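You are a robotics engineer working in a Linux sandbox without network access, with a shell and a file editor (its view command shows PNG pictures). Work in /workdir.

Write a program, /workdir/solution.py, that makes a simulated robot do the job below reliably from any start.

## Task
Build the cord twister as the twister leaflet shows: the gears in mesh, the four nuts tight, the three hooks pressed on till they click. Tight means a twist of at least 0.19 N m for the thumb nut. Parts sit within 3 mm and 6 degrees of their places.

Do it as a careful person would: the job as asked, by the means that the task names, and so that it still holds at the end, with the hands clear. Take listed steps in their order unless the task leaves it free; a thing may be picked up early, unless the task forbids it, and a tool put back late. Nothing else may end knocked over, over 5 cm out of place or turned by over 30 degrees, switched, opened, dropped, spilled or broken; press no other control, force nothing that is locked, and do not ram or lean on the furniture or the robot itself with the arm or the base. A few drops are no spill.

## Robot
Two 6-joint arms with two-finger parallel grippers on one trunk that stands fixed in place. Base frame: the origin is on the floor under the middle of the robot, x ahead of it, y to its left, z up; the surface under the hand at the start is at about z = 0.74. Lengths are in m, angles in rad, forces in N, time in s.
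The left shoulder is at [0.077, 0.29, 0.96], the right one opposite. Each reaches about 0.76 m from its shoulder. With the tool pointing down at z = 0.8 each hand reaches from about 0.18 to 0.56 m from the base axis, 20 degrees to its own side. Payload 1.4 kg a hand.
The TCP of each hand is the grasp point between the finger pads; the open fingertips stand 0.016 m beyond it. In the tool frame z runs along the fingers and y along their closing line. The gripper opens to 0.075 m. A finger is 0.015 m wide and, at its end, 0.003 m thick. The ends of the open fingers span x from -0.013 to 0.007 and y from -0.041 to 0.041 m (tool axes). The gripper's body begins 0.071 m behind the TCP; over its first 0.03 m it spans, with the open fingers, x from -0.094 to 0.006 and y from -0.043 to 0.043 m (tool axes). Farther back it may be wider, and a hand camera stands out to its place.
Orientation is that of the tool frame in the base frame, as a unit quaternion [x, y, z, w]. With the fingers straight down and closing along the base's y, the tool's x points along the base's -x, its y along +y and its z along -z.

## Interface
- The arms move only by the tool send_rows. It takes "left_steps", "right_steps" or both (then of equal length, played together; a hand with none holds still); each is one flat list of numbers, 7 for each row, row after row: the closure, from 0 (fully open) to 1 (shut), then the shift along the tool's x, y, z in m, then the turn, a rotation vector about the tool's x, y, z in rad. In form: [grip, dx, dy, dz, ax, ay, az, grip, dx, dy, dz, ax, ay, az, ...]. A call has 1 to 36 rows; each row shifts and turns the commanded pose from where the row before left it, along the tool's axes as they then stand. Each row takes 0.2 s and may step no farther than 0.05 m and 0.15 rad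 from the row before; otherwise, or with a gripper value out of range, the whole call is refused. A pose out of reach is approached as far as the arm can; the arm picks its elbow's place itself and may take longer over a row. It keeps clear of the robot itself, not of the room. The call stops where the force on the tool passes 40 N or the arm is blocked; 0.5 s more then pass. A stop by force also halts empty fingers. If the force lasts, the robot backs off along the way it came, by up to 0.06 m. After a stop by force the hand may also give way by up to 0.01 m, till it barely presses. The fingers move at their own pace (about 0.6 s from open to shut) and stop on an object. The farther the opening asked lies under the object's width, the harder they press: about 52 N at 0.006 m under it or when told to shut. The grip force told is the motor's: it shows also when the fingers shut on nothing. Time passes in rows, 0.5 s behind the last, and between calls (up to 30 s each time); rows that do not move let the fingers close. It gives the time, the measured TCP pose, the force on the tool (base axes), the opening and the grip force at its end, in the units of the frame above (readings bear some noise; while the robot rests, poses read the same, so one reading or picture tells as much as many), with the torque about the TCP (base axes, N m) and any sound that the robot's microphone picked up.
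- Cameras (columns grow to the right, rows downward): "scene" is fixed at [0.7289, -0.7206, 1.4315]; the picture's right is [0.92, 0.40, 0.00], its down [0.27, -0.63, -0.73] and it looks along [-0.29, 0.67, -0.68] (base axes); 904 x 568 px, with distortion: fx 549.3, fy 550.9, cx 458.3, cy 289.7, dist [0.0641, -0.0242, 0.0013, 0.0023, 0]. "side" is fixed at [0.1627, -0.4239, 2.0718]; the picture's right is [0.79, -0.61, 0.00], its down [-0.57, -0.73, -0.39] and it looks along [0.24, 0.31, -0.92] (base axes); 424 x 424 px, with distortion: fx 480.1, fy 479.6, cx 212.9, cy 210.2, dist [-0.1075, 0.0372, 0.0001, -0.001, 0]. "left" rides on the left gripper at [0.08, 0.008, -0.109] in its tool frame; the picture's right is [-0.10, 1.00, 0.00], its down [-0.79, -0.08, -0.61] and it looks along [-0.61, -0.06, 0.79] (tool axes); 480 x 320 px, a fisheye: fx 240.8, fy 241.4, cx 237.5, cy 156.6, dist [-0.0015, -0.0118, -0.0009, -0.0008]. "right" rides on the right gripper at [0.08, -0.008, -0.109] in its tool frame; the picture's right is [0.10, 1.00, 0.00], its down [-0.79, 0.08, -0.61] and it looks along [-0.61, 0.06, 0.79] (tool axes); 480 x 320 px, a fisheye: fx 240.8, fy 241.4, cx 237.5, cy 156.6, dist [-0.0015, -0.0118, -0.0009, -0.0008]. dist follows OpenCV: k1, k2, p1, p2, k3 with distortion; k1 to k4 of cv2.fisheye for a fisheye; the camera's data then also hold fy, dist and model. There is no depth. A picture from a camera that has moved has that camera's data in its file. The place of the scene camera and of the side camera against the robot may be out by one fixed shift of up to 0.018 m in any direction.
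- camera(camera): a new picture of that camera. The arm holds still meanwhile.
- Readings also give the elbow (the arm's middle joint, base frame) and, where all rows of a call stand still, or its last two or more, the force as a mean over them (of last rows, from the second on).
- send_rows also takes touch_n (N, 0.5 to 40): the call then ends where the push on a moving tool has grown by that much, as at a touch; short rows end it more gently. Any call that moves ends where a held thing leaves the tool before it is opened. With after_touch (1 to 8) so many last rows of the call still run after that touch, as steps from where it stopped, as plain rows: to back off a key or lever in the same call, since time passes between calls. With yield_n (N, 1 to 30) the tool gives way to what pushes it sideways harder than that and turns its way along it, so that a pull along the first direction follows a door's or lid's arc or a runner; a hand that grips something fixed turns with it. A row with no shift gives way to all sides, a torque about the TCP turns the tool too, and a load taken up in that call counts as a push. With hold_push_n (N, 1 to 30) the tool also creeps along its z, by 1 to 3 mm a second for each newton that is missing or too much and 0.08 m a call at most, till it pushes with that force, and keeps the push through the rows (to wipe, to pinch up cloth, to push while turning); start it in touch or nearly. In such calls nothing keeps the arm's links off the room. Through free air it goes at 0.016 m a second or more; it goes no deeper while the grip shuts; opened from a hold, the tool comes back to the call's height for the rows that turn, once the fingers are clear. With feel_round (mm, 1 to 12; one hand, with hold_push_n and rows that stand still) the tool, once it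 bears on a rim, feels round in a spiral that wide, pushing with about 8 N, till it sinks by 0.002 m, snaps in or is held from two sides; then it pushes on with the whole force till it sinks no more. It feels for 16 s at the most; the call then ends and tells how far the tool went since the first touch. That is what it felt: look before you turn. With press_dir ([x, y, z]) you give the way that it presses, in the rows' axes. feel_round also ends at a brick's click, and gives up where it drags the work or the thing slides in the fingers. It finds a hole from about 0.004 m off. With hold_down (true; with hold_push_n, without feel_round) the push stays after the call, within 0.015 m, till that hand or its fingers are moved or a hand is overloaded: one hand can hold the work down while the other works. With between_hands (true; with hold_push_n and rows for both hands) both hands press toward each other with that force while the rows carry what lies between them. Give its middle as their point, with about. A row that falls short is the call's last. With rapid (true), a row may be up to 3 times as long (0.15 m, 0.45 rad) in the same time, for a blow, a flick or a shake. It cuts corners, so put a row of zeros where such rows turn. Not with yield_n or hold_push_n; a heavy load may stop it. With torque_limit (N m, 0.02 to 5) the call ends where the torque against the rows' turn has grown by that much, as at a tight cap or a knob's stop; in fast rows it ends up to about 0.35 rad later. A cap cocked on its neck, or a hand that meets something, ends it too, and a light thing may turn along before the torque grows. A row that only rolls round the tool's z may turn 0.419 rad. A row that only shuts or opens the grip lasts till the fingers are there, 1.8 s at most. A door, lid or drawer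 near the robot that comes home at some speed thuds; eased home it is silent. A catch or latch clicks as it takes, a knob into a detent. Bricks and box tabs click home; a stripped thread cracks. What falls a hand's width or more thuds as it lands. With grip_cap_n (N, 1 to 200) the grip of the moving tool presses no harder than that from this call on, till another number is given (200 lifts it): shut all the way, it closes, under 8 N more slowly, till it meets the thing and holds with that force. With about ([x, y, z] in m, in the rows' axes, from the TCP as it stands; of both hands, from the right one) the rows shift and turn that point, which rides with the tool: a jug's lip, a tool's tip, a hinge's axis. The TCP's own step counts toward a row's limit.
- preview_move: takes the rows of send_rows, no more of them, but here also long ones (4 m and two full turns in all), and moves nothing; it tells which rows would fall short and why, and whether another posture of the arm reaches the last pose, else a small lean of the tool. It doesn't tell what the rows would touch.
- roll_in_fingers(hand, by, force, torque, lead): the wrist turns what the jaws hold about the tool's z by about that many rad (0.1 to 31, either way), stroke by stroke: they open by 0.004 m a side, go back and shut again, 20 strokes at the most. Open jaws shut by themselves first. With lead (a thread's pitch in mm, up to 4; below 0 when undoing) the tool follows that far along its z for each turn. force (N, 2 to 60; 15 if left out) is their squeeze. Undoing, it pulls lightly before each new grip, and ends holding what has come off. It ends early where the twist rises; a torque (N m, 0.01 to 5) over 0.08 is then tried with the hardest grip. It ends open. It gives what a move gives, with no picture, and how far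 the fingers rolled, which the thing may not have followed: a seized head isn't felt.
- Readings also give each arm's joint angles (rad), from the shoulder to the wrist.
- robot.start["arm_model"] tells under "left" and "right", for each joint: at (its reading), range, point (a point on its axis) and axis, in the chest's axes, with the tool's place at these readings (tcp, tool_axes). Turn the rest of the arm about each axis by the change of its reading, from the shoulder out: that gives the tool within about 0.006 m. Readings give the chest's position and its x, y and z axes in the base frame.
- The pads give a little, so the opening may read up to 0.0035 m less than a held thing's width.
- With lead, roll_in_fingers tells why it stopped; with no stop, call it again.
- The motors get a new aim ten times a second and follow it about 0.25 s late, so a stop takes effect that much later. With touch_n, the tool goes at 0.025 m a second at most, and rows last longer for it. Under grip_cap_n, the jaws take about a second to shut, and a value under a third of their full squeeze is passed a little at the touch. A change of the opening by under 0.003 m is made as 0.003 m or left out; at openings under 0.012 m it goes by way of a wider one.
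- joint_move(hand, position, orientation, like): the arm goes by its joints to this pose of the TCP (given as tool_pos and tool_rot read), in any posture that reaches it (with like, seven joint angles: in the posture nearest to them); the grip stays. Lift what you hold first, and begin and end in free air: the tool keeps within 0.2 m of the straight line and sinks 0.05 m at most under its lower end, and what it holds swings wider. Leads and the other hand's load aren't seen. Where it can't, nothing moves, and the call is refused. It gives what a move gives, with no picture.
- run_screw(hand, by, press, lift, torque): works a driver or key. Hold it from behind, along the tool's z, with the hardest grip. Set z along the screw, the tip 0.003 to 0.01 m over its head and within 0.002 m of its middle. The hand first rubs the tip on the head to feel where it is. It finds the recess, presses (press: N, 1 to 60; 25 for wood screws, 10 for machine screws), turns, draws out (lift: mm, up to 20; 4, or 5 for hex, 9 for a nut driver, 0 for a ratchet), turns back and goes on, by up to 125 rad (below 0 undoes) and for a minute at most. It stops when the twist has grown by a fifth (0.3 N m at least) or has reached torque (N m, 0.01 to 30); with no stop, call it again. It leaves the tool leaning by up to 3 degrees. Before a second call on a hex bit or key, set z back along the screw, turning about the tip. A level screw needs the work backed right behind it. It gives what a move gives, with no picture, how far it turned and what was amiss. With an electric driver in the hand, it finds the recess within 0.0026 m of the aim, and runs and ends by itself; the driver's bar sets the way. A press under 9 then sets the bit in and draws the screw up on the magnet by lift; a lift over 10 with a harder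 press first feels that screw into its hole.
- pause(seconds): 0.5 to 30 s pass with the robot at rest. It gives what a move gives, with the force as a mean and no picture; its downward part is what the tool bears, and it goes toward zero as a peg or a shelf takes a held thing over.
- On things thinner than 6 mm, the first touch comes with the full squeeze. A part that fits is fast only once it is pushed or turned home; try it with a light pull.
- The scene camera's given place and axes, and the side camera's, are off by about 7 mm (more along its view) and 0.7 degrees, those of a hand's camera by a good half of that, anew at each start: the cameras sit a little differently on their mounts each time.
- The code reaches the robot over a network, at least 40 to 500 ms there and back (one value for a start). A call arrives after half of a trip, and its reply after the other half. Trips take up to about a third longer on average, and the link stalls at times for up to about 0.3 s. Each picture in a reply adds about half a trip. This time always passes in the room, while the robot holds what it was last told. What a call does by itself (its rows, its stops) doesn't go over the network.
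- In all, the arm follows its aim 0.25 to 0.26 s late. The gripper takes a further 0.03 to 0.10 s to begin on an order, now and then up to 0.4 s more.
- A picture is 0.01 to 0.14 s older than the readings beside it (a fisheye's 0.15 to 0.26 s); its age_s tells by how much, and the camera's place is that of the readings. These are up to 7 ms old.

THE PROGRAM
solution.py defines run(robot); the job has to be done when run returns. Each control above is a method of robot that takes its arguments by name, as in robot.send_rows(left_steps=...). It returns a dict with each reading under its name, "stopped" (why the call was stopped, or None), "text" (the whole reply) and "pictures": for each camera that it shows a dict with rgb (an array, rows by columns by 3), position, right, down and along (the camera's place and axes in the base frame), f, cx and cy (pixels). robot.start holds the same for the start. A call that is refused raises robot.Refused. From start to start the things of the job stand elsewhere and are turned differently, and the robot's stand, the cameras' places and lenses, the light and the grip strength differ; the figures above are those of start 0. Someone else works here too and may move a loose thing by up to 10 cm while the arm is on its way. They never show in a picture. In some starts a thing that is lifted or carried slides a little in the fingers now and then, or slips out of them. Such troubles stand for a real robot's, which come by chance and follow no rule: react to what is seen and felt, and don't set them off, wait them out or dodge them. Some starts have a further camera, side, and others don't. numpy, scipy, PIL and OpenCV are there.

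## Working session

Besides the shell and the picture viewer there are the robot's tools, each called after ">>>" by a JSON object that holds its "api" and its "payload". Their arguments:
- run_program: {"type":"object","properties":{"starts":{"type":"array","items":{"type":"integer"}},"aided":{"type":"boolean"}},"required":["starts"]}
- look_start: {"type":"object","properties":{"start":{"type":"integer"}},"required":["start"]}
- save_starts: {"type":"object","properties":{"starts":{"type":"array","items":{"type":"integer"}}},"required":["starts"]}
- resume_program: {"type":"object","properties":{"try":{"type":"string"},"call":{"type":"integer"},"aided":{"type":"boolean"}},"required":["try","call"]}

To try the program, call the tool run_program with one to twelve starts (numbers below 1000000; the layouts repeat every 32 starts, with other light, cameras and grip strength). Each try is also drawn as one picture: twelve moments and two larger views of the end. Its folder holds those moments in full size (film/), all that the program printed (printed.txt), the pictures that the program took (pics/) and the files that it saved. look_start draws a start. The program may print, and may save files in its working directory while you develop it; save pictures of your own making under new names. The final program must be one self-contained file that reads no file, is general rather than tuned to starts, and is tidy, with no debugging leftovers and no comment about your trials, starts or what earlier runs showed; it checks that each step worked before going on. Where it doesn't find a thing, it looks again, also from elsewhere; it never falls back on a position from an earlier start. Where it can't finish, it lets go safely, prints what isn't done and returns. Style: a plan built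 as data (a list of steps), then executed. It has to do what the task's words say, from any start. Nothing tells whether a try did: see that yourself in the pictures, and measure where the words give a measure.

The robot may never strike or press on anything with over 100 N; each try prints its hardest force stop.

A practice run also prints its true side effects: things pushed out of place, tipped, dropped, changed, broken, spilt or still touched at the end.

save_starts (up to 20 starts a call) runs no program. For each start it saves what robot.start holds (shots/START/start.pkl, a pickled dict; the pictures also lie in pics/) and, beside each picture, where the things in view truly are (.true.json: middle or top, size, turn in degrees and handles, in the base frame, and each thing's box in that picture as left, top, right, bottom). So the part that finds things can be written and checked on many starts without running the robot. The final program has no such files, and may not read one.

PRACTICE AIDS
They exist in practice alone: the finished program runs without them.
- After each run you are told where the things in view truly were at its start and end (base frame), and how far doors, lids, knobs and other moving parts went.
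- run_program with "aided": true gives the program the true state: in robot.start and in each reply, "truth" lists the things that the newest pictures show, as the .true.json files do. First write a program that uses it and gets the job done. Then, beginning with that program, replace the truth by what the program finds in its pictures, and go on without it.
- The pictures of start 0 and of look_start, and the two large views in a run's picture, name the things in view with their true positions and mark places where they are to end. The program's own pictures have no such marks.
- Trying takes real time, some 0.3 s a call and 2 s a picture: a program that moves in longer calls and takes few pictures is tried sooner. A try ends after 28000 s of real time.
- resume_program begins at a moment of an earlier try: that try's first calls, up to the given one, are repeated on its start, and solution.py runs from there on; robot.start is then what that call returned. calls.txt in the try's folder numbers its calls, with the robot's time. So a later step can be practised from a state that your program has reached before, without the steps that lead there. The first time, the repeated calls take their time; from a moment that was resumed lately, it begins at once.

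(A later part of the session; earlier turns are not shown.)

```bash
cd /workdir && cat src/e_vision.py src/f_hand.py
```

```text
# ---------------------------------------------------------------- pictures

# How many pixels white spreads into black in a picture.
BLOOM = 0.7


class Shot:
    """One picture with its lens, the camera's pose and the bodies of the hand that took it."""

    def __init__(self, picture):
        self.rgb = np.asarray(picture["rgb"])
        self.focal = np.array([picture["f"], picture.get("fy", picture["f"])], float)
        self.centre = np.array([picture["cx"], picture["cy"]], float)
        self.lens = np.array(picture.get("dist", np.zeros(5)), float)
        self.fisheye = picture.get("model") == "fisheye"
        axes = np.array([picture["right"], picture["down"], picture["along"]], float).T
        self.told = pose(Rotation.from_matrix(axes).as_matrix(), picture["position"])
        self.frame, self.blockers = self.told, []
        self.prepare()

    def prepare(self):
        self.image = cv2.GaussianBlur(self.rgb.astype(np.float32), (0, 0), 0.7)
        across, down = (cv2.Sobel(self.image, cv2.CV_32F, *order, scale=1 / 8) for order in ((1, 0), (0, 1)))
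        xx, xy, yy = (across * across).sum(2), (across * down).sum(2), (down * down).sum(2)
        self.grain = np.sqrt(np.median(xx + yy))
        self.slant = np.dstack([xx - yy, 2 * xy]) / (xx + yy + (3 + 2 * self.grain) ** 2)[..., None]

    @property
    def eye(self):
        return self.frame[:3, 3]

    def from_tool(self):
        """The same shot in the axes of the tool that took it."""
        shot = copy.copy(self)
        shot.frame, shot.blockers = inverse(self.tool) @ self.frame, [Body(self.blockers[0].shape, pose())]
        return shot

    def pixels(self, points):
        local = (np.asarray(points) - self.eye) @ self.frame[:3, :3]
        x, y, z = np.moveaxis(local, -1, 0)
        k = self.lens
        if self.fisheye:
            radius = np.hypot(x, y) + 1e-12
            angle = np.arctan2(radius, z)
            square = np.minimum(angle * angle, 2)
            gain = angle * (1 + square * (k[0] + square * (k[1] + square * (k[2] + square * k[3])))) / radius
            return np.stack([x * gain, y * gain], -1) * self.focal + self.centre
        x, y = x / np.maximum(z, 1e-3), y / np.maximum(z, 1e-3)
        square = np.minimum(x * x + y * y, 1.5)
        gain = 1 + square * (k[0] + square * (k[1] + square * k[4]))
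        return np.stack([x * gain + 2 * k[2] * x * y + k[3] * (square + 2 * x * x),
                         y * gain + 2 * k[3] * x * y + k[2] * (square + 2 * y * y)], -1) * self.focal + self.centre

    def rays(self, pixels):
        matrix = np.array([[self.focal[0], 0, self.centre[0]], [0, self.focal[1], self.centre[1]], [0, 0, 1]])
        straighten = cv2.fisheye.undistortPoints if self.fisheye else cv2.undistortPoints
        flat = straighten(np.array(pixels, float).reshape(-1, 1, 2), matrix, self.lens).reshape(-1, 2)
        return unit(np.c_[flat, np.ones(len(flat))]) @ self.frame[:3, :3].T

    def on_level(self, pixels, z):
        rays = self.rays(pixels)
        return self.eye + rays * ((z - self.eye[2]) / np.minimum(rays[:, 2], -0.02))[:, None]

    def shows(self, points, others=(), grown=-0.2 * MM):
        """Which points are inside the picture and behind neither the hand nor the other bodies."""
        pixels = self.pixels(points)
        seen = ((pixels > 3) & (pixels < np.array(self.rgb.shape[1::-1]) - 4)).all(1)
        if self.fisheye:
            seen &= np.linalg.norm((pixels - self.centre) / self.focal, axis=1) < 1
        for body, margin in [(b, 1.5 * MM) for b in self.blockers] + [(b, grown) for b in others]:
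            if seen.any():
                rays, centre = points[seen] - self.eye, body.middle - self.eye
                along = np.clip(rays @ centre / (rays * rays).sum(1), 0, 1)
                near = np.linalg.norm(along[:, None] * rays - centre, axis=1) < body.shape.radius + 2 * abs(margin)
                if near.any():
                    near = np.flatnonzero(seen)[near]
                    seen[near] = ~body.hides(self.eye, points[near], grown=margin)
        return seen

    def sample(self, pixels, image=None, smooth=cv2.INTER_LINEAR):
        image = self.image if image is None else image
        pixels = np.asarray(pixels, np.float32)
        flat = pixels.reshape(-1, 1, 2) if pixels.ndim < 3 else pixels
        values = cv2.remap(image, flat, None, smooth, borderMode=cv2.BORDER_REPLICATE)
        return values.reshape(pixels.shape[:-1] + image.shape[2:])

    def outline(self, body, others=()):
        """The body's visible edge points, their pixels and edge normals, and the share in view."""
        eye = apply(inverse(body.frame), self.eye)
        local, directions = body.shape.edges(eye)
        facing = ~body.shape.hides(eye, local)
        local, directions = local[facing], directions[facing]
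        seen = self.shows(apply(body.frame, local), others)
        local, directions = local[seen], directions[seen]
        pixels = self.pixels(apply(body.frame, local))
        along = unit(self.pixels(apply(body.frame, local + 1e-4 * directions)) - pixels)
        return local, pixels, np.c_[-along[:, 1], along[:, 0]], seen.mean()

    def agreement(self, pixels, normals):
        """Per edge point, from 1 on an edge that runs the right way to -1 on one that runs across."""
        double = np.c_[normals[:, 0] ** 2 - normals[:, 1] ** 2, 2 * normals[:, 0] * normals[:, 1]]
        return (self.sample(pixels, self.slant) * double).sum(-1)

    def nearest_edges(self, pixels, normals, sigma):
        """Offsets to the likeliest edge along each normal, and how much each one counts."""
        steps = np.arange(-np.ceil(2.5 * sigma) - 0.5, np.ceil(2.5 * sigma) + 0.51, 0.5)
        lines = pixels[:, None] + steps[:, None] * normals[:, None]
        along = np.c_[normals[:, 1], -normals[:, 0]][:, None]
        colour = sum(self.sample(lines + k * along, smooth=cv2.INTER_CUBIC) for k in (-1, 0, 1)) / 3
        slope, steps = np.linalg.norm(colour[:, 2:] - colour[:, :-2], axis=2), steps[1:-1]
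        peak = (slope[:, 1:-1] >= slope[:, :-2]) & (slope[:, 1:-1] > slope[:, 2:])
        score = peak * np.minimum(slope[:, 1:-1], 25) * np.exp(-0.5 * (steps[1:-1] / sigma) ** 2)
        row, best = np.arange(len(pixels)), score.argmax(1) + 1
        before, top, after = slope[row, best - 1], slope[row, best], slope[row, best + 1]
        offsets = steps[best] + np.clip(0.25 * (before - after) / np.minimum(before - 2 * top + after, -1e-6), -1, 1)
        behind, ahead = (colour[row, np.clip(best + 1 + k, 0, len(steps) + 1)].mean(1) + 5 for k in (-3, 3))
        offsets = offsets + BLOOM * (ahead - behind) / (ahead + behind)
        return offsets, (score.max(1) > 0) * np.clip((top - 1 - self.grain) / 8, 0, 1)

    def hits(self, pixels, normals):
        """Per edge point, how well it lies on an edge of the picture (0 to 1)."""
        offsets, weights = self.nearest_edges(pixels, normals, 1.0)
        straight = self.agreement(pixels + offsets[:, None] * normals, normals)
        return weights * np.exp(-(offsets / 1.1) ** 2) * np.clip(straight * 2, 0, 1)

    def match(self, body, others=()):
        """How well the body's outline lies on edges of the picture (0 to 1), and the share in view."""
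        _, pixels, normals, share = self.outline(body, others)
        return (float(self.hits(pixels, normals).mean()), share) if len(pixels) >= 8 else (0.0, 0.0)

    def evidence(self, body, others=()):
        """How much of the body's outline the picture confirms, less a little for the rest."""
        _, pixels, normals, _ = self.outline(body, others)
        once = np.unique(np.round(pixels / 3), axis=0, return_index=True)[1]
        return float((self.hits(pixels[once], normals[once]) - 0.15).sum()) if len(pixels) >= 8 else 0.0

    def slide(self, body, others=()):
        """The body's frame, moved across the line of sight within its doubt to where it fits best, and that fit."""
        _, pixels, normals, _ = self.outline(body, others)
        if len(pixels) < 8:
            return body.frame, 0.0
        middle = body.middle
        _, gain = jacobian(lambda step: self.pixels(middle + step), np.zeros(3))
        blur = gain @ body.doubt[:3, :3] @ gain.T + 0.01 * np.eye(2)
        reach = np.minimum(np.ceil(3 * np.sqrt(np.diag(blur) + 1)), 30)
        thin = slice(None, None, 1 + len(pixels) // 120)
        best = np.zeros(2)
        for xs, ys in ([np.arange(-r, r + 1, 2.0) for r in reach], [(-1, 0, 1)] * 2):
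            shifts = best + np.stack(grid(xs, ys), -1)
            score = self.agreement(pixels[thin] + shifts[:, None], normals[thin]).mean(1)
            score -= 0.012 * (shifts @ np.linalg.inv(blur + np.eye(2)) * shifts).sum(1)
            best = shifts[score.argmax()]
        return shifted(body.frame, body.doubt[:3, :3] @ gain.T @ np.linalg.solve(blur, best)), float(score.max())


def fit(body, shots, others=(), start=None, sigmas=(2.5, 1.8, 1.3, 1.0, 1.0), noise=1.2):
    """The body's pose and doubt after matching its edges in the shots, weighed against what was known."""
    moved = Body(body.shape, body.frame if start is None else start)
    known = np.linalg.inv(body.doubt)
    normal = known
    for sigma in sigmas:
        found = []
        for shot in shots:
            local, pixels, normals, _ = shot.outline(moved, others)
            if len(local) >= 8:
                offsets, weights = shot.nearest_edges(pixels, normals, sigma)
                targets = pixels + offsets[:, None] * normals
                weights = weights * np.clip(0.3 + 1.5 * shot.agreement(targets, normals), 0.05, 1)
                found.append((shot, local, normals, targets, weights))
        for _ in range(2):
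            normal, pull = known, known @ difference(moved.frame, body.frame)
            for shot, local, normals, targets, weights in found:
                points = apply(moved.frame, local)
                miss, slope = jacobian(lambda s: ((shot.pixels(points + s) - targets) * normals).sum(1), np.zeros(3))
                slope = np.c_[slope, np.cross(points - moved.frame[:3, 3], slope)]
                weights = weights / (1 + (miss / (0.5 * sigma)) ** 2) / noise ** 2
                normal, pull = normal + slope.T @ (weights[:, None] * slope), pull + slope.T @ (weights * miss)
            moved.frame = nudged(moved.frame, -np.linalg.solve(normal, pull))
    moved.doubt = np.linalg.inv(normal)
    return moved


def track(body, shot, others=()):
    """Follows a body into a new shot. Gives the body, how well it matches, and the share in view."""
    tries = [fit(body, [shot], others, start) for start in (body.frame, shot.slide(body, others)[0])]
    scores = [shot.match(found, others) for found in tries]
    best = int(scores[1][0] > scores[0][0] + 0.02)
    return tries[best], *scores[best]


# ---------------------------------------------------------------- hand

FINGER_BACK = np.array([(-7.2, 0, 16), (-17.7, 0, 5), (-27.2, 0, -10), (-36.6, 0, -25), (-46.9, 0, -40)])
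FINGER_OUTSIDE = np.array([(6.3, 2.3, 16), (6.8, 4.2, 3), (6.7, 6.6, -10), (8.4, 9.4, -22), (8.6, 14.7, -35),
                           (9.0, 20.3, -50)])
# Cross sections of a finger: z, then from and to in x, then its thickness.
FINGER_CUTS = np.array([(16, -7, 6.5, 3), (3, -17, 7, 4.8), (-10, -27, 7, 7.2), (-22, -35, 8, 10), (-40, -49, 9, 18),
                        (-55, -72, 9, 23), (-71, -94, 9, 25)])
OPENING = 75 * MM
# Under load the links bend on by this share of what the joints give, which the readings do not show.
FLEX = 0.1
# The springs of the joints, in N m per rad.
SPRINGS = np.array([200, 550, 200, 12, 12, 12.0])


def hand_shape(width):
    """Fingers and palm, as they block the hand camera's view."""
    hulls = [box((-94, -46, -105), (9, 46, -66))]
    for side, (a, b) in itertools.product((1, -1), ((0, 2), (2, 3), (3, 6))):
        hulls.append([(x, side * (width / MM / 2 + y), z) for z, back, front, thick in FINGER_CUTS[[a, b]]
                      for x in (back, front) for y in (0.6, thick)])
    return Shape(hulls=hulls)


@functools.lru_cache(maxsize=64)
def hand_balls(width):
    """Balls (x, y, z, radius) that fill the fingers, the palm and the wrist."""
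    balls = []
    for z in (14.5, 11, 7, 3, -2, -7, -13, -20, -28, -38, -49, -61):
        back, front, thick = (np.interp(-z, -FINGER_CUTS[:, 0], FINGER_CUTS[:, k]) for k in (1, 2, 3))
        radius = thick / 2
        count = int(np.ceil((front - back - thick) / max(3.5, 1.3 * radius))) + 1
        balls += [(x, side * (width / MM / 2 + radius), z, radius)
                  for x in np.linspace(back + radius, front - radius, count) for side in (1, -1)]
    balls += [(x, y, -84, 16) for x in np.linspace(-80, -8, 5) for y in np.linspace(-34, 34, 5)]
    balls += [(-44, 0, z, 36) for z in (-120, -150, -180)] + [(-44, 0, -225, 48), (-95, 0, -168, 40)]
    return np.array(balls) * MM


def camera_balls(camera):
    """Balls that fill the hand camera and its rod."""
    lens = camera[:3, 3] / MM
    housing = lens - 4 * camera[:3, 2]
    balls = [(*(housing + camera[:3, :3] @ corner), 8) for corner in box((-6, -6, -6), (6, 6, 6))]
    balls += [(*(lens + share * (np.array([-44, 0, -112]) - lens)), 6) for share in np.linspace(0.12, 0.75, 9)]
    return np.array(balls) * MM


class Hand:
    """Moves one arm. Its public poses are true ones; the motors' readings differ by the joint offsets."""

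    def __init__(self, robot, side):
        start = robot.start
        self.robot, self.side = robot, side
        self.arm = Arm(start["arm_model"][side], np.array(start["chest position"]))
        self.told_mount = inverse(self.arm.start) @ Shot(start["pictures"][side]).told
        self.mount, self.offsets, self.stand = self.told_mount, np.zeros(6), np.zeros(3)
        self.command = self.arm.start
        self.gap, self.load, self.part, self.exit = OPENING, None, None, None
        self.tried, self.clicked = [], False
        self.note(start)

    def note(self, reply):
        self.reply = reply
        self.reading = pose(Rotation.from_quat(reply[self.side + "_tool_rot"]).as_matrix(),
                            reply[self.side + "_tool_pos"])
        self.width = reply[self.side + "_grip_width"]
        self.clicked |= "snap" in reply["text"]
        self.force, self.torque = (np.array(reply[self.side + name]) for name in ("_contact_force", "_ft_torque"))

    def true(self, reading):
        return self.frame_at(self.arm.joints(reading))

    def joints(self, frame):
        return self.arm.joints(shifted(frame, -self.stand)) - self.offsets

    def frame_at(self, joints):
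        return shifted(self.arm.forward(joints + self.offsets), self.stand)

    def margin(self, frame):
        return self.arm.margin(self.joints(frame))

    def balls(self, width, load=None):
        """Balls that fill the hand and the load, a body in the tool's axes."""
        balls = np.vstack([hand_balls(width), camera_balls(self.mount)])
        if load is None:
            return balls
        skin = apply(load.frame, np.vstack([load.shape.bulk.skin, load.shape.marks[::8, :3]]))
        return np.vstack([balls, np.c_[skin, np.zeros(len(skin))]])

    def staleness(self, frames):
        """A cost for poses like those at which something has gone wrong before."""
        cost = np.zeros(len(frames))
        for old in self.tried:
            apart = np.linalg.norm(frames[:, :3, 3] - old[:3, 3], axis=1) / (30 * MM)
            askew = np.linalg.norm(frames[:, :3, :3] - old[:3, :3], axis=(1, 2)) / 0.7
            cost += 3 * np.clip(1 - np.maximum(apart, askew) ** 2, 0, 1)
        return cost

    def within_reach(self, frame):
        return self.frame_at(np.clip(self.joints(frame), self.arm.low, self.arm.high))

    @property
    def frame(self):
        joints = self.arm.joints(self.reading)
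        return self.frame_at(joints + FLEX * (joints - self.arm.joints(self.command)))

    @property
    def aim(self):
        return self.true(self.command)

    def rows(self, frames, gaps, stride, twist):
        """Rows that take the command through the frames, none longer than stride or twist."""
        rows, command = [], self.command
        joints = np.clip(self.joints(np.array(frames)), self.arm.low, self.arm.high)
        for target, gap in zip(self.arm.forward(joints), gaps):
            step = difference(target, command)
            count = int(np.ceil(max(np.linalg.norm(step[:3]) / stride, np.linalg.norm(step[3:]) / twist, 1e-9)))
            for _ in range(count):
                local = command[:3, :3].T @ step.reshape(2, 3).T / count
                command = nudged(command, step / count)
                rows.append(([float(np.clip(1 - gap / OPENING, 0, 1)), *local.T.ravel().tolist()], command))
        return rows

    def play(self, frames, gaps=None, rest=0, stride=0.045, twist=0.14, **options):
        """Commands the frames in turn and rests for some rows. Gives why it stopped early, if it did."""
        frames = list(frames) + [frames[-1]] * rest
        gaps = list(np.broadcast_to(self.gap if gaps is None else gaps, len(frames) - rest))
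        rows = self.rows(frames, gaps + gaps[-1:] * rest, stride, twist)
        for first in range(0, len(rows), 36):
            chunk = rows[first:first + 36]
            reply = self.robot.send_rows(**{self.side + "_steps": [x for row, _ in chunk for x in row]}, **options)
            self.note(reply)
            self.command, self.gap = chunk[-1][1], (1 - chunk[-1][0][0]) * OPENING
            if reply["stopped"] or "out of reach" in reply["text"]:
                self.command = self.reading
                return reply["stopped"] or "out of reach"
        return None

    def go(self, frames, rest=0, **options):
        """Moves through free air."""
        stopped = self.play(frames, rest=rest, **options)
        if stopped:
            raise Trouble(f"the {self.side} hand was stopped: {stopped}")

    def settle(self, target, within=0.5 * MM, tries=4):
        """Corrects for the joints' friction till the hand is at the target."""
        for _ in range(tries):
            miss = difference(target, self.frame)
            if np.linalg.norm(miss[:3]) < within and np.linalg.norm(miss[3:]) < 12 * within:
                break
            self.go([nudged(self.aim, 0.75 * miss)], rest=2)

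    def anchor(self):
        """Makes the command known, by a move of the joints to the nearest pose with some reach to spare."""
        goal = self.arm.forward(np.clip(self.arm.joints(self.reading), self.arm.low + 0.05, self.arm.high - 0.05))
        like = np.maximum(self.reply[self.side + "_joint angles"], [-9, -9, -9, self.arm.low[2] + 0.1, -9, -9, -9])
        self.note(self.robot.joint_move(hand=self.side, position=goal[:3, 3].tolist(), like=like.tolist(),
                                        orientation=Rotation.from_matrix(goal[:3, :3]).as_quat().tolist()))
        self.command = goal

    def lower(self, bottom, step=2.5 * MM, line=None):
        """Lowers the hand down to the height bottom, and tells whether it was held up before.

        While the hand is above the pose line, its load is steered to pass where that pose has it.
        """
        free = None
        while self.frame[2, 3] > bottom:
            before, aim = self.frame[2, 3], shifted(self.aim, -step * UP)
            if free is not None and line is not None and before > line[2, 3]:
                load = self.load.frame
                gains = [0.7, 0.7, 0, 0, 0, 0.6 * (self.load.shape.radius > 60 * MM)]
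                aim = nudged(aim @ load, gains * difference(line @ load, self.frame @ load)) @ inverse(load)
            self.go([aim], rest=2, stride=5 * MM)
            state = np.array([self.frame[2, 3] - self.aim[2, 3], self.force[2]])
            free = state if free is None else free
            lag, push = state - free
            if lag > 5 * MM or push > 4 or (lag > 2 * MM and push > 1.5 and before - self.frame[2, 3] < 0.4 * step):
                return True
        return False

    def press(self, pushes, floor):
        """Presses the load down with these forces in turn, keeping it upright, till it clicks or gets to the floor."""
        start = self.frame
        origin = (start @ self.load.frame)[:3, 3]
        for push in pushes:
            if self.clicked or self.frame[2, 3] < floor:
                break
            mouth, joints = (self.frame @ self.load.frame)[:3, 3], self.joints(self.frame)
            lack = push * UP + 1000 * (mouth - origin) * [1, 1, 0] - self.force
            _, slope = jacobian(lambda step: (self.frame_at(joints + step) @ self.load.frame)[:3, 3], np.zeros(6))
            aim = self.frame_at(self.joints(self.aim) - slope.T @ (lack * [0.6, 0.6, 0.8]) / SPRINGS)
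            aim = swung(aim, mouth, 0.7 * difference(start, self.frame)[3:])
            if self.play([aim], rest=2, stride=0.01, twist=0.04):
                break
        self.ease()

    def ease(self):
        """Stops pressing."""
        self.go([self.frame], rest=2, stride=0.01, twist=0.04)

    def withdraw(self):
        """Goes straight back to where the hand last was in free air."""
        if self.exit is not None:
            self.go([self.exit], rest=3, stride=8 * MM, twist=0.05)
            self.exit = None

    def set_gap(self, gap, **options):
        self.go([self.aim], gaps=gap, **options)

    def look(self):
        shot = Shot(self.robot.camera(camera=self.side)["pictures"][self.side])
        shot.hand, shot.width, shot.reading = self, self.width, shot.told @ inverse(self.told_mount)
        self.place_shot(shot)
        return shot

    def place_shot(self, shot):
        shot.tool = self.true(shot.reading)
        shot.frame = shot.tool @ self.mount
        shot.blockers = [Body(hand_shape(shot.width), shot.tool)]


def find_mount(hand, shots):
    """The camera's true place on the hand, and its doubt, from the outline of the dark fingers."""
    def outline(shot, mount):
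        shot.frame = mount
        marks, inward = [], []
        for side in (1, -1):
            for line, way in ((FINGER_BACK, side), (FINGER_OUTSIDE, -side)):
                if line is FINGER_OUTSIDE or shot.width > 30 * MM:
                    marks.append(path_marks((line + (0, shot.width / MM / 2 + 0.6, 0)) * (1, side, 1), 2.5))
                    inward += [way] * len(marks[-1])
        points, directions = np.vstack(marks)[:, :3] * MM, np.vstack(marks)[:, 3:]
        pixels = shot.pixels(points)
        along = unit(shot.pixels(points + 1e-4 * directions) - pixels)
        normals = np.c_[-along[:, 1], along[:, 0]]
        return points, pixels, normals * (np.sign(normals[:, 0]) * inward)[:, None]

    def darkening(shot, pixels, normals, half):
        return (shot.sample(pixels - half * normals) - shot.sample(pixels + half * normals)).mean(-1)

    shifts = np.stack(grid(np.arange(-24, 25.0), np.arange(-24, 25.0)), -1)
    score = 0
    for shot in shots:
        _, pixels, normals = outline(shot, hand.told_mount)
        score = score + darkening(shot, pixels + shifts[:, None], normals, 3).clip(-30, 30).mean(1)
    sideways = -shifts[score.argmax()] / shots[0].focal * np.linalg.norm(hand.told_mount[:3, 3])
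    mount = shifted(hand.told_mount, hand.told_mount[:3, :2] @ sideways)
    known = np.linalg.inv(spread(4 * MM, 0.35 * DEG))
    for sigma in (5, 4, 3, 2, 1.5, 1, 1):
        normal, pull = known, known @ difference(mount, hand.told_mount)
        for shot in shots:
            points, pixels, normals = outline(shot, mount)
            steps = np.arange(-2 * sigma, 2 * sigma + 0.01, 0.1)
            contrast = darkening(shot, pixels + steps[:, None, None] * normals, normals, 0.8)
            best = (contrast * np.exp(-0.1 * (steps / sigma) ** 2)[:, None]).argmax(0)
            targets = pixels + steps[best, None] * normals

            def misses(step):
                shot.frame = nudged(mount, step)
                return ((shot.pixels(points) - targets) * normals).sum(1)

            miss, slope = jacobian(misses, np.zeros(6))
            weights = np.clip(contrast.max(0) / 12 - 0.2, 0, 1) / (1 + (miss / (0.6 * sigma)) ** 2) / len(shots)
            normal, pull = normal + slope.T @ (weights[:, None] * slope), pull + slope.T @ (weights * miss)
        mount = nudged(mount, -np.linalg.solve(normal, pull))
    return mount, np.linalg.inv(normal)
```

```bash
cd /workdir && cat src/g_space.py src/h_calibrate.py src/i_grasp.py
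```

```text
# ---------------------------------------------------------------- free space

def between(start, goal, count):
    return nudged(start, np.linspace(0, 1, count + 1)[:, None] * difference(goal, start))


def lengths(path, place, spin):
    """The lengths of a path's pieces, in units of place metres or spin radians, whichever is more."""
    steps = difference(path[1:], path[:-1])
    return np.maximum(np.linalg.norm(steps[:, :3], axis=1) / place, np.linalg.norm(steps[:, 3:], axis=1) / spin)


def clearance(balls, frames, bodies):
    """For each frame, the least gap between the balls that ride on it and the bodies."""
    points = apply(frames, balls[:, :3])
    low, high = points.min((0, 1)), points.max((0, 1))
    least = np.full(len(frames), 0.05)
    for body in bodies:
        if np.linalg.norm(body.middle - np.clip(body.middle, low, high)) < body.shape.radius + 0.1:
            near = body.distance(frames[:, :3, 3], 0.35) < 0.35
            gaps = body.distance(points[near], 0.1) - balls[:, 3]
            least[near] = np.minimum(least[near], gaps.min(1, initial=1))
    return least


def route(hand, start, goal, bodies, least_level, room=20 * MM):
    """Waypoints from start to goal that keep the hand and its load off the bodies; None if there are none."""
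    balls = hand.balls(max(hand.gap, hand.width), hand.load)

    def allowed(frames):
        return np.clip(hand.joints(frames), hand.arm.low, hand.arm.high)

    def raised(frames, level):
        lift = np.maximum(level - lowest_point(balls, frames), 0)
        return hand.frame_at(allowed(shifted(frames, np.outer(lift, UP))))

    short = np.linalg.norm(goal[:2, 3] - start[:2, 3]) < 40 * MM
    options = []
    for level in [0] * int(short) + list(np.arange(least_level, 0.97, 0.025)):
        first, last = allowed(raised(np.array([start, goal]), level))
        middle = raised(hand.frame_at(np.linspace(first, last, 3 + int(abs(last - first).max() / 0.025))), level)
        rise, sink = (between(a, b, 1 + int(lengths(np.array([a, b]), 8 * MM, 0.04)[0]))
                      for a, b in ((start, middle[0]), (middle[-1], goal)))
        path = np.concatenate([rise[:-1], middle, sink[1:]])
        gaps = clearance(balls, path, bodies)
        way = np.r_[0, np.cumsum(lengths(path, 1, 10))]
        lack = np.minimum(room, np.minimum(gaps[0] + 0.1 * way, gaps[-1] + 0.1 * (way[-1] - way))) - gaps
        if lack.max() < 2 * MM:
            return paced(path, gaps)
        if gaps[len(rise) - 1:].min() > min(gaps[-1], 4 * MM) - 2 * MM:
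            options.append((lack[len(rise) - 1:].max() + 0.02 * level, path, gaps))
    return paced(*min(options, key=lambda option: option[0])[1:]) if options else None


def paced(path, gaps):
    """Waypoints along the path, one for each row: the closer to something, the slower."""
    beats = np.r_[0, np.cumsum(lengths(path, np.clip(gaps[1:], 0.012, 0.043), 0.135))]
    at = np.interp(np.linspace(0, beats[-1], 2 + int(beats[-1])), beats, np.arange(len(path)))[1:]
    piece = np.minimum(at.astype(int), len(path) - 2)
    return nudged(path[piece], (at - piece)[:, None] * difference(path[piece + 1], path[piece]))


def viewpoints(hand, target, distances, rolls=(-80, -40, 0, 40, 80), sides=(0,)):
    """Reachable tool poses that put the target in the camera's view, with the lines of sight and their lengths."""
    sway, tilt, roll, lean, side, distance = grid(*map(np.radians, (range(-60, 61, 15), range(-20, 61, 10), rolls,
                                                                   (12, 20), sides)), distances)
    axes = tool_axes(heading(target - hand.arm.root) + sway, tilt) @ about("z", roll)
    sights = (axes @ unit(np.c_[-np.tan(lean), np.tan(side), np.ones(len(lean))])[..., None])[..., 0]
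    frames = pose(axes, target - distance[:, None] * sights - axes @ hand.mount[:3, 3])
    reached = hand.margin(frames) > 0.08
    return frames[reached], sights[reached], distance[reached]


def view_costs(sights, distances, elevation):
    return distances / 0.07 + abs(np.arcsin(-sights[:, 2]) - elevation) / (14 * DEG)


def lowest_point(balls, frames):
    return (frames[:, 2, 3:] + frames[:, 2, :3] @ balls[:, :3].T - balls[:, 3]).min(1)

# ---------------------------------------------------------------- calibration

def find_base(shot):
    """The base as this shot alone places it, found by its brown bushes on green; None if it is not seen."""
    red, green, blue = np.moveaxis(shot.image, -1, 0)
    brown = ((red - green) / (red + green + blue + 20) > 0.05) & (red > 1.3 * blue)
    plate = (green > 1.08 * red) & (green > 0.92 * blue)
    count, labels, stats, centres = cv2.connectedComponentsWithStats(brown.astype(np.uint8))
    spots = []
    for k in range(1, count):
        if 12 < stats[k, 4] < 1500:
            inner, outer = (cv2.dilate(np.uint8(labels == k), np.ones((n, n), np.uint8)) for n in (5, 9))
            if plate[outer > inner].mean() > 0.4:
                spots.append(centres[k])
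    if len(spots) < 4:
        return None
    spots = shot.on_level(spots, PLATE_LEVEL + 8 * MM)
    found = []
    for centre in spots:
        arms = spots[np.argsort(np.linalg.norm(spots - centre, axis=1))[1:4]] - centre
        star = np.mean(np.exp(3j * heading(arms)))
        if abs(star) > 0.8 and np.all(abs(np.linalg.norm(arms, axis=1) - SHAFT_CIRCLE * MM) < 10 * MM):
            for yaw in np.angle(star) / 3 + np.radians([0, 120, 240]):
                guess = pose(about("z", yaw), [*centre[:2], PLATE_LEVEL])
                rough = Body(BASE, guess, spread(10 * MM, 3 * DEG))
                body = fit(rough, [shot], sigmas=(5, 4, 3, 2, 1.5, 1, 1))
                found.append((shot.match(body)[0], body))
    score, body = max(found, key=lambda entry: entry[0], default=(0, None))
    return body if score > 0.3 else None


def calibrate(hands, views, base):
    """Finds the joint offsets, the camera mounts and the base's pose that agree with all views of the base.

    views holds, for each hand, pairs of a shot and the base's pose and doubt as that shot placed it.
    """
    mounts = [find_mount(hand, [shot for shot, _ in seen]) for hand, seen in zip(hands, views)]
    records = []
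    for hand, seen in zip(hands, views):
        for shot, body in seen:
            hand.place_shot(shot)
            doubt = body.doubt + spread(0.5 * MM, 0.12 * DEG)
            records.append((hand, hand.arm.joints(shot.reading), inverse(shot.frame) @ body.frame,
                            np.linalg.cholesky(np.linalg.inv(doubt)).T))

    def adopt(x):
        for hand, (mount, _), own in zip(hands, mounts, x[4:].reshape(2, 15)):
            hand.offsets, hand.stand, hand.mount = own[:6], own[6:9], nudged(mount, own[9:])
        return nudged(base.frame, [*x[:3], 0, 0, x[3]])

    def view_misses(x):
        frame = adopt(x)
        return np.array([weight @ difference(hand.frame_at(joints) @ hand.mount @ seen, frame)
                         for hand, joints, seen, weight in records])

    arm_doubt = np.diag(np.r_[np.radians([0.6, 0.8, 0.8, 2.5, 2.5, 2.5]), 8 * MM, 2 * MM, 1 * MM] ** 2)
    known = np.linalg.inv(block_diag(np.diag(np.r_[0.1, 0.1, 0.3 * MM, 1] ** 2),
                                     arm_doubt, mounts[0][1], arm_doubt, mounts[1][1]))
    x = np.zeros(len(known))
    for scale in (100, 30, 10, 5, 4, 4):
        misses, slopes = jacobian(view_misses, x)
        weights = 1 / (1 + (misses ** 2).sum(1) / scale ** 2)
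        x = x - np.linalg.solve(known + np.einsum("v,vij,vik->jk", weights, slopes, slopes),
                                known @ x + np.einsum("v,vij,vi->j", weights, slopes, misses))
    return Body(BASE, adopt(x), spread(0.7 * MM, 0.15 * DEG)), np.linalg.norm(view_misses(x), axis=1)


def consensus(bases):
    """The upright pose that most sightings of the base agree on."""
    frames = np.array([body.frame for body in bases])
    yaws = heading(frames[:, :3, 0])
    yaw = yaws[abs(wrap(yaws[:, None] - yaws)).sum(1).argmin()]
    alike = abs(wrap(yaws - yaw)) < 10 * DEG
    place = [*np.median(frames[alike, :2, 3], 0), PLATE_LEVEL]
    return Body(BASE, pose(about("z", yaw + np.median(wrap(yaws[alike] - yaw))), place))

# ---------------------------------------------------------------- grasps

SPARE_GAP = 10 * MM
FLIPPED = about("x", np.pi)


def pad_contact(points):
    """Which points (x, y, z in the tool's axes) lie between the finger pads."""
    x, z = points[..., 0] / MM, points[..., 2] / MM
    return (z < 15.5) & (z > -14) & (x < 6) & (x > np.interp(-z, -FINGER_CUTS[:, 0], FINGER_CUTS[:, 1]) + 1)


class Kind:
    """A kind of part, of which the kit has count.

    It shows on the chart's layer colour, at the height over the bench. holds are the round sections (bottom, top,
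    diameter) that the fingers may pinch. tilts are those at which it lies on a flat top, leans those at which it may
    lean on an edge. rests maps the tilts at which it may be let go to the tilts at which it then lies. teeth is how
    often its outline repeats in a turn, 0 if it is round. meshes tells that its turn matters, and flips that both
    ends are alike.
    """

    def __init__(self, name, count, shape, colour, height, holds, tilts, leans=(), rests=(), teeth=0, meshes=False,
                 flips=False):
        self.name, self.count, self.shape, self.colour, self.height = name, count, shape, colour, height * MM
        self.tilts, self.leans, self.rests = tilts, leans, dict(rests)
        self.teeth, self.meshes, self.flips = teeth, meshes, flips
        self.core = np.mean(holds[0][:2]) * MM * UP
        tables = [self.pinches(*np.array(hold) * MM) for hold in holds]
        self.grasps, self.widths, self.flaws = (np.concatenate(column) for column in zip(*tables))

    def pinches(self, bottom, top, width):
        """Tool poses in the part's axes that close along its y, with their widths and what each lacks in hold."""
        pads = np.array([(-4, 0, 0), (-2, 0, 5), (0, 0, 9), (0, 0, 12.5)]) * MM
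        heights = np.linspace(bottom + 2 * MM, top - 2 * MM, 2 + int((top - bottom) / (7 * MM)))
        tilt, pad, height = grid(np.radians(np.arange(-180, 180, 5)), np.arange(len(pads)), heights)
        axes = tool_axes(0, tilt)
        grasps = pose(axes, np.outer(height, UP) - (axes @ pads[pad][..., None])[..., 0])
        line = apply(inverse(grasps), np.outer(np.arange(bottom + 0.25 * MM, top, 0.5 * MM), UP))
        errors = 1.5 * MM * np.array([(1, 0, 0), (-1, 0, 0), (0, 0, 1), (0, 0, -1)])
        contact = np.min([pad_contact(line + error).sum(1) for error in errors], 0) * 0.5 * MM
        free = clearance(hand_balls(width + 4 * MM), grasps, [Body(self.shape, pose())])
        good = (contact > 1.9 * MM) & (free > 1.5 * MM)
        ahead = np.min([clearance(hand_balls(width + SPARE_GAP), shifted(grasps, 3 * MM * grasps[:, :3, :3] @ error),
                                  [Body(self.shape, pose())]) for error in unit(errors[:3])], 0)
        flaws = (1.5 * np.clip(1 - contact / (10 * MM), 0, 1) ** 2 + 0.5 * (pad == 3) + 0.1 * (pad == 2)
                 + 0.4 * np.clip(1 - ahead / (2 * MM), 0, 1))
        return grasps[good], np.full(good.sum(), width), flaws[good]


class Stances:
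    """The ways in which the hands can hold a part at any of the given frames, each with a cost.

    The costs first count reach and height alone; check adds the nearness of obstacles.
    """

    def __init__(self, hands, kind, frames, grasps, widths):
        self.hands, self.kind, self.frames = hands, kind, frames
        rise = frames[:, 2, :3] @ grasps[:, :3, :3].transpose(2, 1, 0)
        at, grasp = np.nonzero((rise[2] < -0.15) & (rise[0] < 0.7) & (abs(rise[1]) < 0.55))
        floors = np.minimum(apply(frames, kind.shape.skin)[..., 2].min(1), MAT_LEVEL).clip(TABLE_LEVEL)
        columns = []
        for k, hand in enumerate(hands):
            balls = hand.balls(20 * MM)
            balls = balls[ConvexHull(balls[:, :3]).vertices]
            for piece in np.array_split(np.arange(len(at)), 1 + len(at) // 20000):
                tools = frames[at[piece]] @ grasps[grasp[piece]]
                margin = hand.margin(tools)
                heights = tools[:, 2, 3:] + tools[:, 2, :3] @ balls[:, :3].T - balls[:, 3]
                room = np.minimum(heights.min(1) - TABLE_LEVEL, heights[:, balls[:, 2] > 0].min(1) - floors[at[piece]])
                good = (margin > 0.02) & (room > LEAST_ROOM)
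                tools, piece = tools[good], piece[good]
                cost = (np.clip(1 - margin[good] / 0.4, 0, 1) ** 2 + 0.6 * (1 + tools[:, 2, 2])
                        + 2 * abs(tools[:, 2, 1]) + 0.05 * abs(hand.joints(tools)[:, 5]) + hand.staleness(tools))
                columns.append((np.full(len(piece), k), at[piece], grasp[piece], tools, cost, crowding(room[good])))
        self.hand, self.at, self.grasp, self.tools, self.plain, crowded = map(np.concatenate, zip(*columns))
        self.widths, self.cost = widths[self.grasp], self.plain + crowded
        self.checked, self.ways = np.zeros(len(self.cost), bool), np.tile(UP, (len(self.cost), 1))

    def check(self, chosen, obstacles):
        """Finds the way in and out of the chosen stances, straight up or along the fingers, and their true costs."""
        own = [Body(self.kind.shape, pose())]
        for k, width in set(zip(self.hand[chosen], self.widths[chosen])):
            these = chosen[(self.hand[chosen] == k) & (self.widths[chosen] == width)]
            hand, tools = self.hands[k], self.tools[these]
            balls, bodies = hand.balls(width + SPARE_GAP), obstacles(hand)
            to_part = inverse(self.frames[self.at[these]])

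            def scrapes(ways):
                return np.any([clearance(balls, to_part @ shifted(tools, s * MM * ways), own) < 1.5 * MM
                               for s in (6, 14, 24)], 0)

            ways = np.where(scrapes(UP)[:, None], -tools[:, :3, 2], UP)
            path = [tools, shifted(tools, 15 * MM * UP), shifted(tools, HOVER * ways)]
            room = np.min([clearance(balls, frames, bodies) - extra * MM for frames, extra in zip(path, (0, 1, 3))], 0)
            blocked = (room < LEAST_ROOM) | scrapes(ways) | (hand.margin(path[2]) < 0.01)
            self.cost[these] = np.where(blocked, np.inf, self.plain[these] + crowding(room))
            self.checked[these], self.ways[these] = True, ways


HOVER, LEAST_ROOM = 35 * MM, 1.5 * MM


def crowding(room):
    return 2 * np.clip(1 - room / (6 * MM), 0, 1) ** 2


def spins(frame, start=0.0):
    return frame @ pose(about("z", start + np.radians(np.arange(0, 360, 10))))


def laid_on(shape, axes, spot):
    """The frame with these axes in which the shape stands on the spot."""
    middle, lowest = axes @ shape.middle, (shape.skin @ axes[2]).min()
    return pose(axes, spot - [middle[0], middle[1], lowest])


def resting_frames(kind, spot):
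    """Frames in which the part may be let go on the spot, and a label of the pose that each one ends in."""
    frames, labels = [], []
    for (tilt, rest), sign, yaw in itertools.product(kind.rests.items(), (1, -1), range(0, 360, 20)):
        if tilt or sign > 0:
            frames.append(laid_on(kind.shape, about("z", yaw * DEG) @ about("y", sign * tilt * DEG), spot))
            labels.append((*spot, rest, (yaw + 90 - 90 * sign) % 360 if rest % 180 else 0))
    return frames, labels


class Move:
    """One pick and put: the hand, its pose and way out at either end, and the part's frame at the far end."""

    def __init__(self, part, stances, pick, put, final, cost):
        self.hand, self.width = stances.hands[stances.hand[pick]], stances.widths[pick]
        self.pick, self.put, self.final, self.cost = stances.tools[pick], stances.tools[put], final, cost
        self.pick_way, self.put_way = stances.ways[pick], stances.ways[put]
        self.goal = self.put @ inverse(self.pick) @ part.frame


def plan_move(hands, part, goals, spots, obstacles):
    """The first move of the cheapest chain that takes the part to a goal, setting it down on spots if need be.

    goals are pairs of a frame and a cost. The search runs over poses of the part and grasps, linked by stances.
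    """
    kind, axes = part.kind, part.frame[:3, :3]
    level = np.arctan2(-axes[2, 1], -axes[2, 0]) if abs(axes[2, 2]) < 0.99 else 0.0
    ends = [(frame, cost) for frame, cost in goals] + [(flipped(f, kind), cost) for f, cost in goals if kind.flips]
    frames = [spins(frame, level) for frame in [part.frame] + [frame for frame, _ in ends]]
    extra = np.repeat([0] + [cost for _, cost in ends], 36)
    places = [0] * 36 + [1] * 36 * len(ends)
    phases = list(np.arange(len(places)) % (36 // np.gcd(36, kind.teeth))) if kind.meshes else [0] * len(places)
    names = {}
    for spot in spots:
        resting, labels = resting_frames(kind, spot)
        frames.append(np.array(resting).reshape(-1, 4, 4))
        places += [names.setdefault(label, 2 + len(names)) for label in labels]
    stances = Stances(hands, kind, np.concatenate(frames), kind.grasps, kind.widths)
    padding = np.zeros(len(places) - len(extra), int)
    place, extra, phase = (np.r_[column, padding][stances.at] for column in (places, extra, phases))
    _, grasp = np.unique((phase * 2 + stances.hand) * len(kind.grasps) + stances.grasp, return_inverse=True)
    flaws = kind.flaws[stances.grasp]

    def least(index, values):
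        found = np.full(max(len(names) + 2, index.max(initial=0) + 1), np.inf)
        np.minimum.at(found, index, values)
        return found

    def spread_from(source, leave, arrive):
        """Least costs from the source pose to each stance's pose and grasp."""
        at_pose = np.where(np.arange(len(names) + 2) == source, 0, np.inf)
        for _ in range(3 if spots else 1):
            in_hand = least(grasp, at_pose[place] + leave)
            at_pose = np.minimum(at_pose, least(place, in_hand[grasp] + arrive))
        return at_pose[place], in_hand[grasp]

    for _ in range(200):
        picks = np.where(place == 1, np.inf, stances.cost + flaws + 3 * (place > 1))
        puts = np.where(place == 0, np.inf, stances.cost + extra)
        before_pick, before_put = spread_from(0, picks, puts)
        after_put, after_pick = spread_from(1, puts, picks)
        through = np.minimum(before_pick + picks + after_pick, before_put + puts + after_put)
        best = through.min(initial=np.inf)
        if np.isinf(best):
            return None
        if np.all(stances.checked[through < best + 1e-6]):
            pick = np.where(place == 0, picks + after_pick, np.inf).argmin()
            put = np.where(grasp == grasp[pick], puts + after_put, np.inf).argmin()
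            return Move(part, stances, pick, put, place[put] == 1, best)
        waiting = np.flatnonzero(~stances.checked & np.isfinite(through))
        stances.check(waiting[np.argsort(through[waiting])[:150]], obstacles)
    return None


def flipped(frame, kind):
    return frame @ pose(FLIPPED, 2 * kind.shape.middle[2] * UP)


DRIVE = Kind("drive gear", 1, DRIVE_GEAR, "red", 30, [(43.2, 54.5, 15.8), (54.5, 68, 7.4), (34, 43.2, 53.5)],
             (0, 54, 133), (40, 68, 106, 120), {54: 54, 40: 54, 70: 54}, teeth=20)
PINION = Kind("small gear", 3, SMALL_GEAR, "detail", 16, [(20.8, 32.2, 15.8), (32.2, 50, 7.4)],
              (0, 39, 115), (25, 55, 98, 128), {39: 39, 55: 39}, teeth=12, meshes=True)
SLEEVE = Kind("spacer", 4, SPACER, "dark", 14, [(0, 35.5, 15.8)],
              (0, 90), (74,), {0: 0, 90: 90, 180: 180}, flips=True)
THUMB_NUT = Kind("thumb nut", 4, NUT, "yellow", 8, [(6, 14, 24.8)],
                 (0, 46, 90, 180), (14, 30, 60, 75, 110, 135, 160), {0: 0, 12: 0, 50: 50, 65: 50, 90: 90, 100: 90})
STRAND_HOOK = Kind("hook", 3, HOOK, "detail", 8, [(0, 17, 17.4)],
                   (0, 90), (55, 73, 107), {0: 0, 12: 0, 90: 90}, teeth=1)
LID = Kind("cover", 1, COVER, "yellow", 12, [(4, 22.5, 21.6)], (0,), rests={0: 0}, teeth=1, meshes=True)
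KINDS = (LID, DRIVE, PINION, THUMB_NUT, SLEEVE, STRAND_HOOK)


class Part(Body):
    """A part of the kit. seat is where it has been fitted, and unsure tells that it may have moved."""

    def __init__(self, kind, frame, doubt):
        super().__init__(kind.shape, frame, doubt)
        self.kind, self.seat, self.unsure = kind, None, False
```

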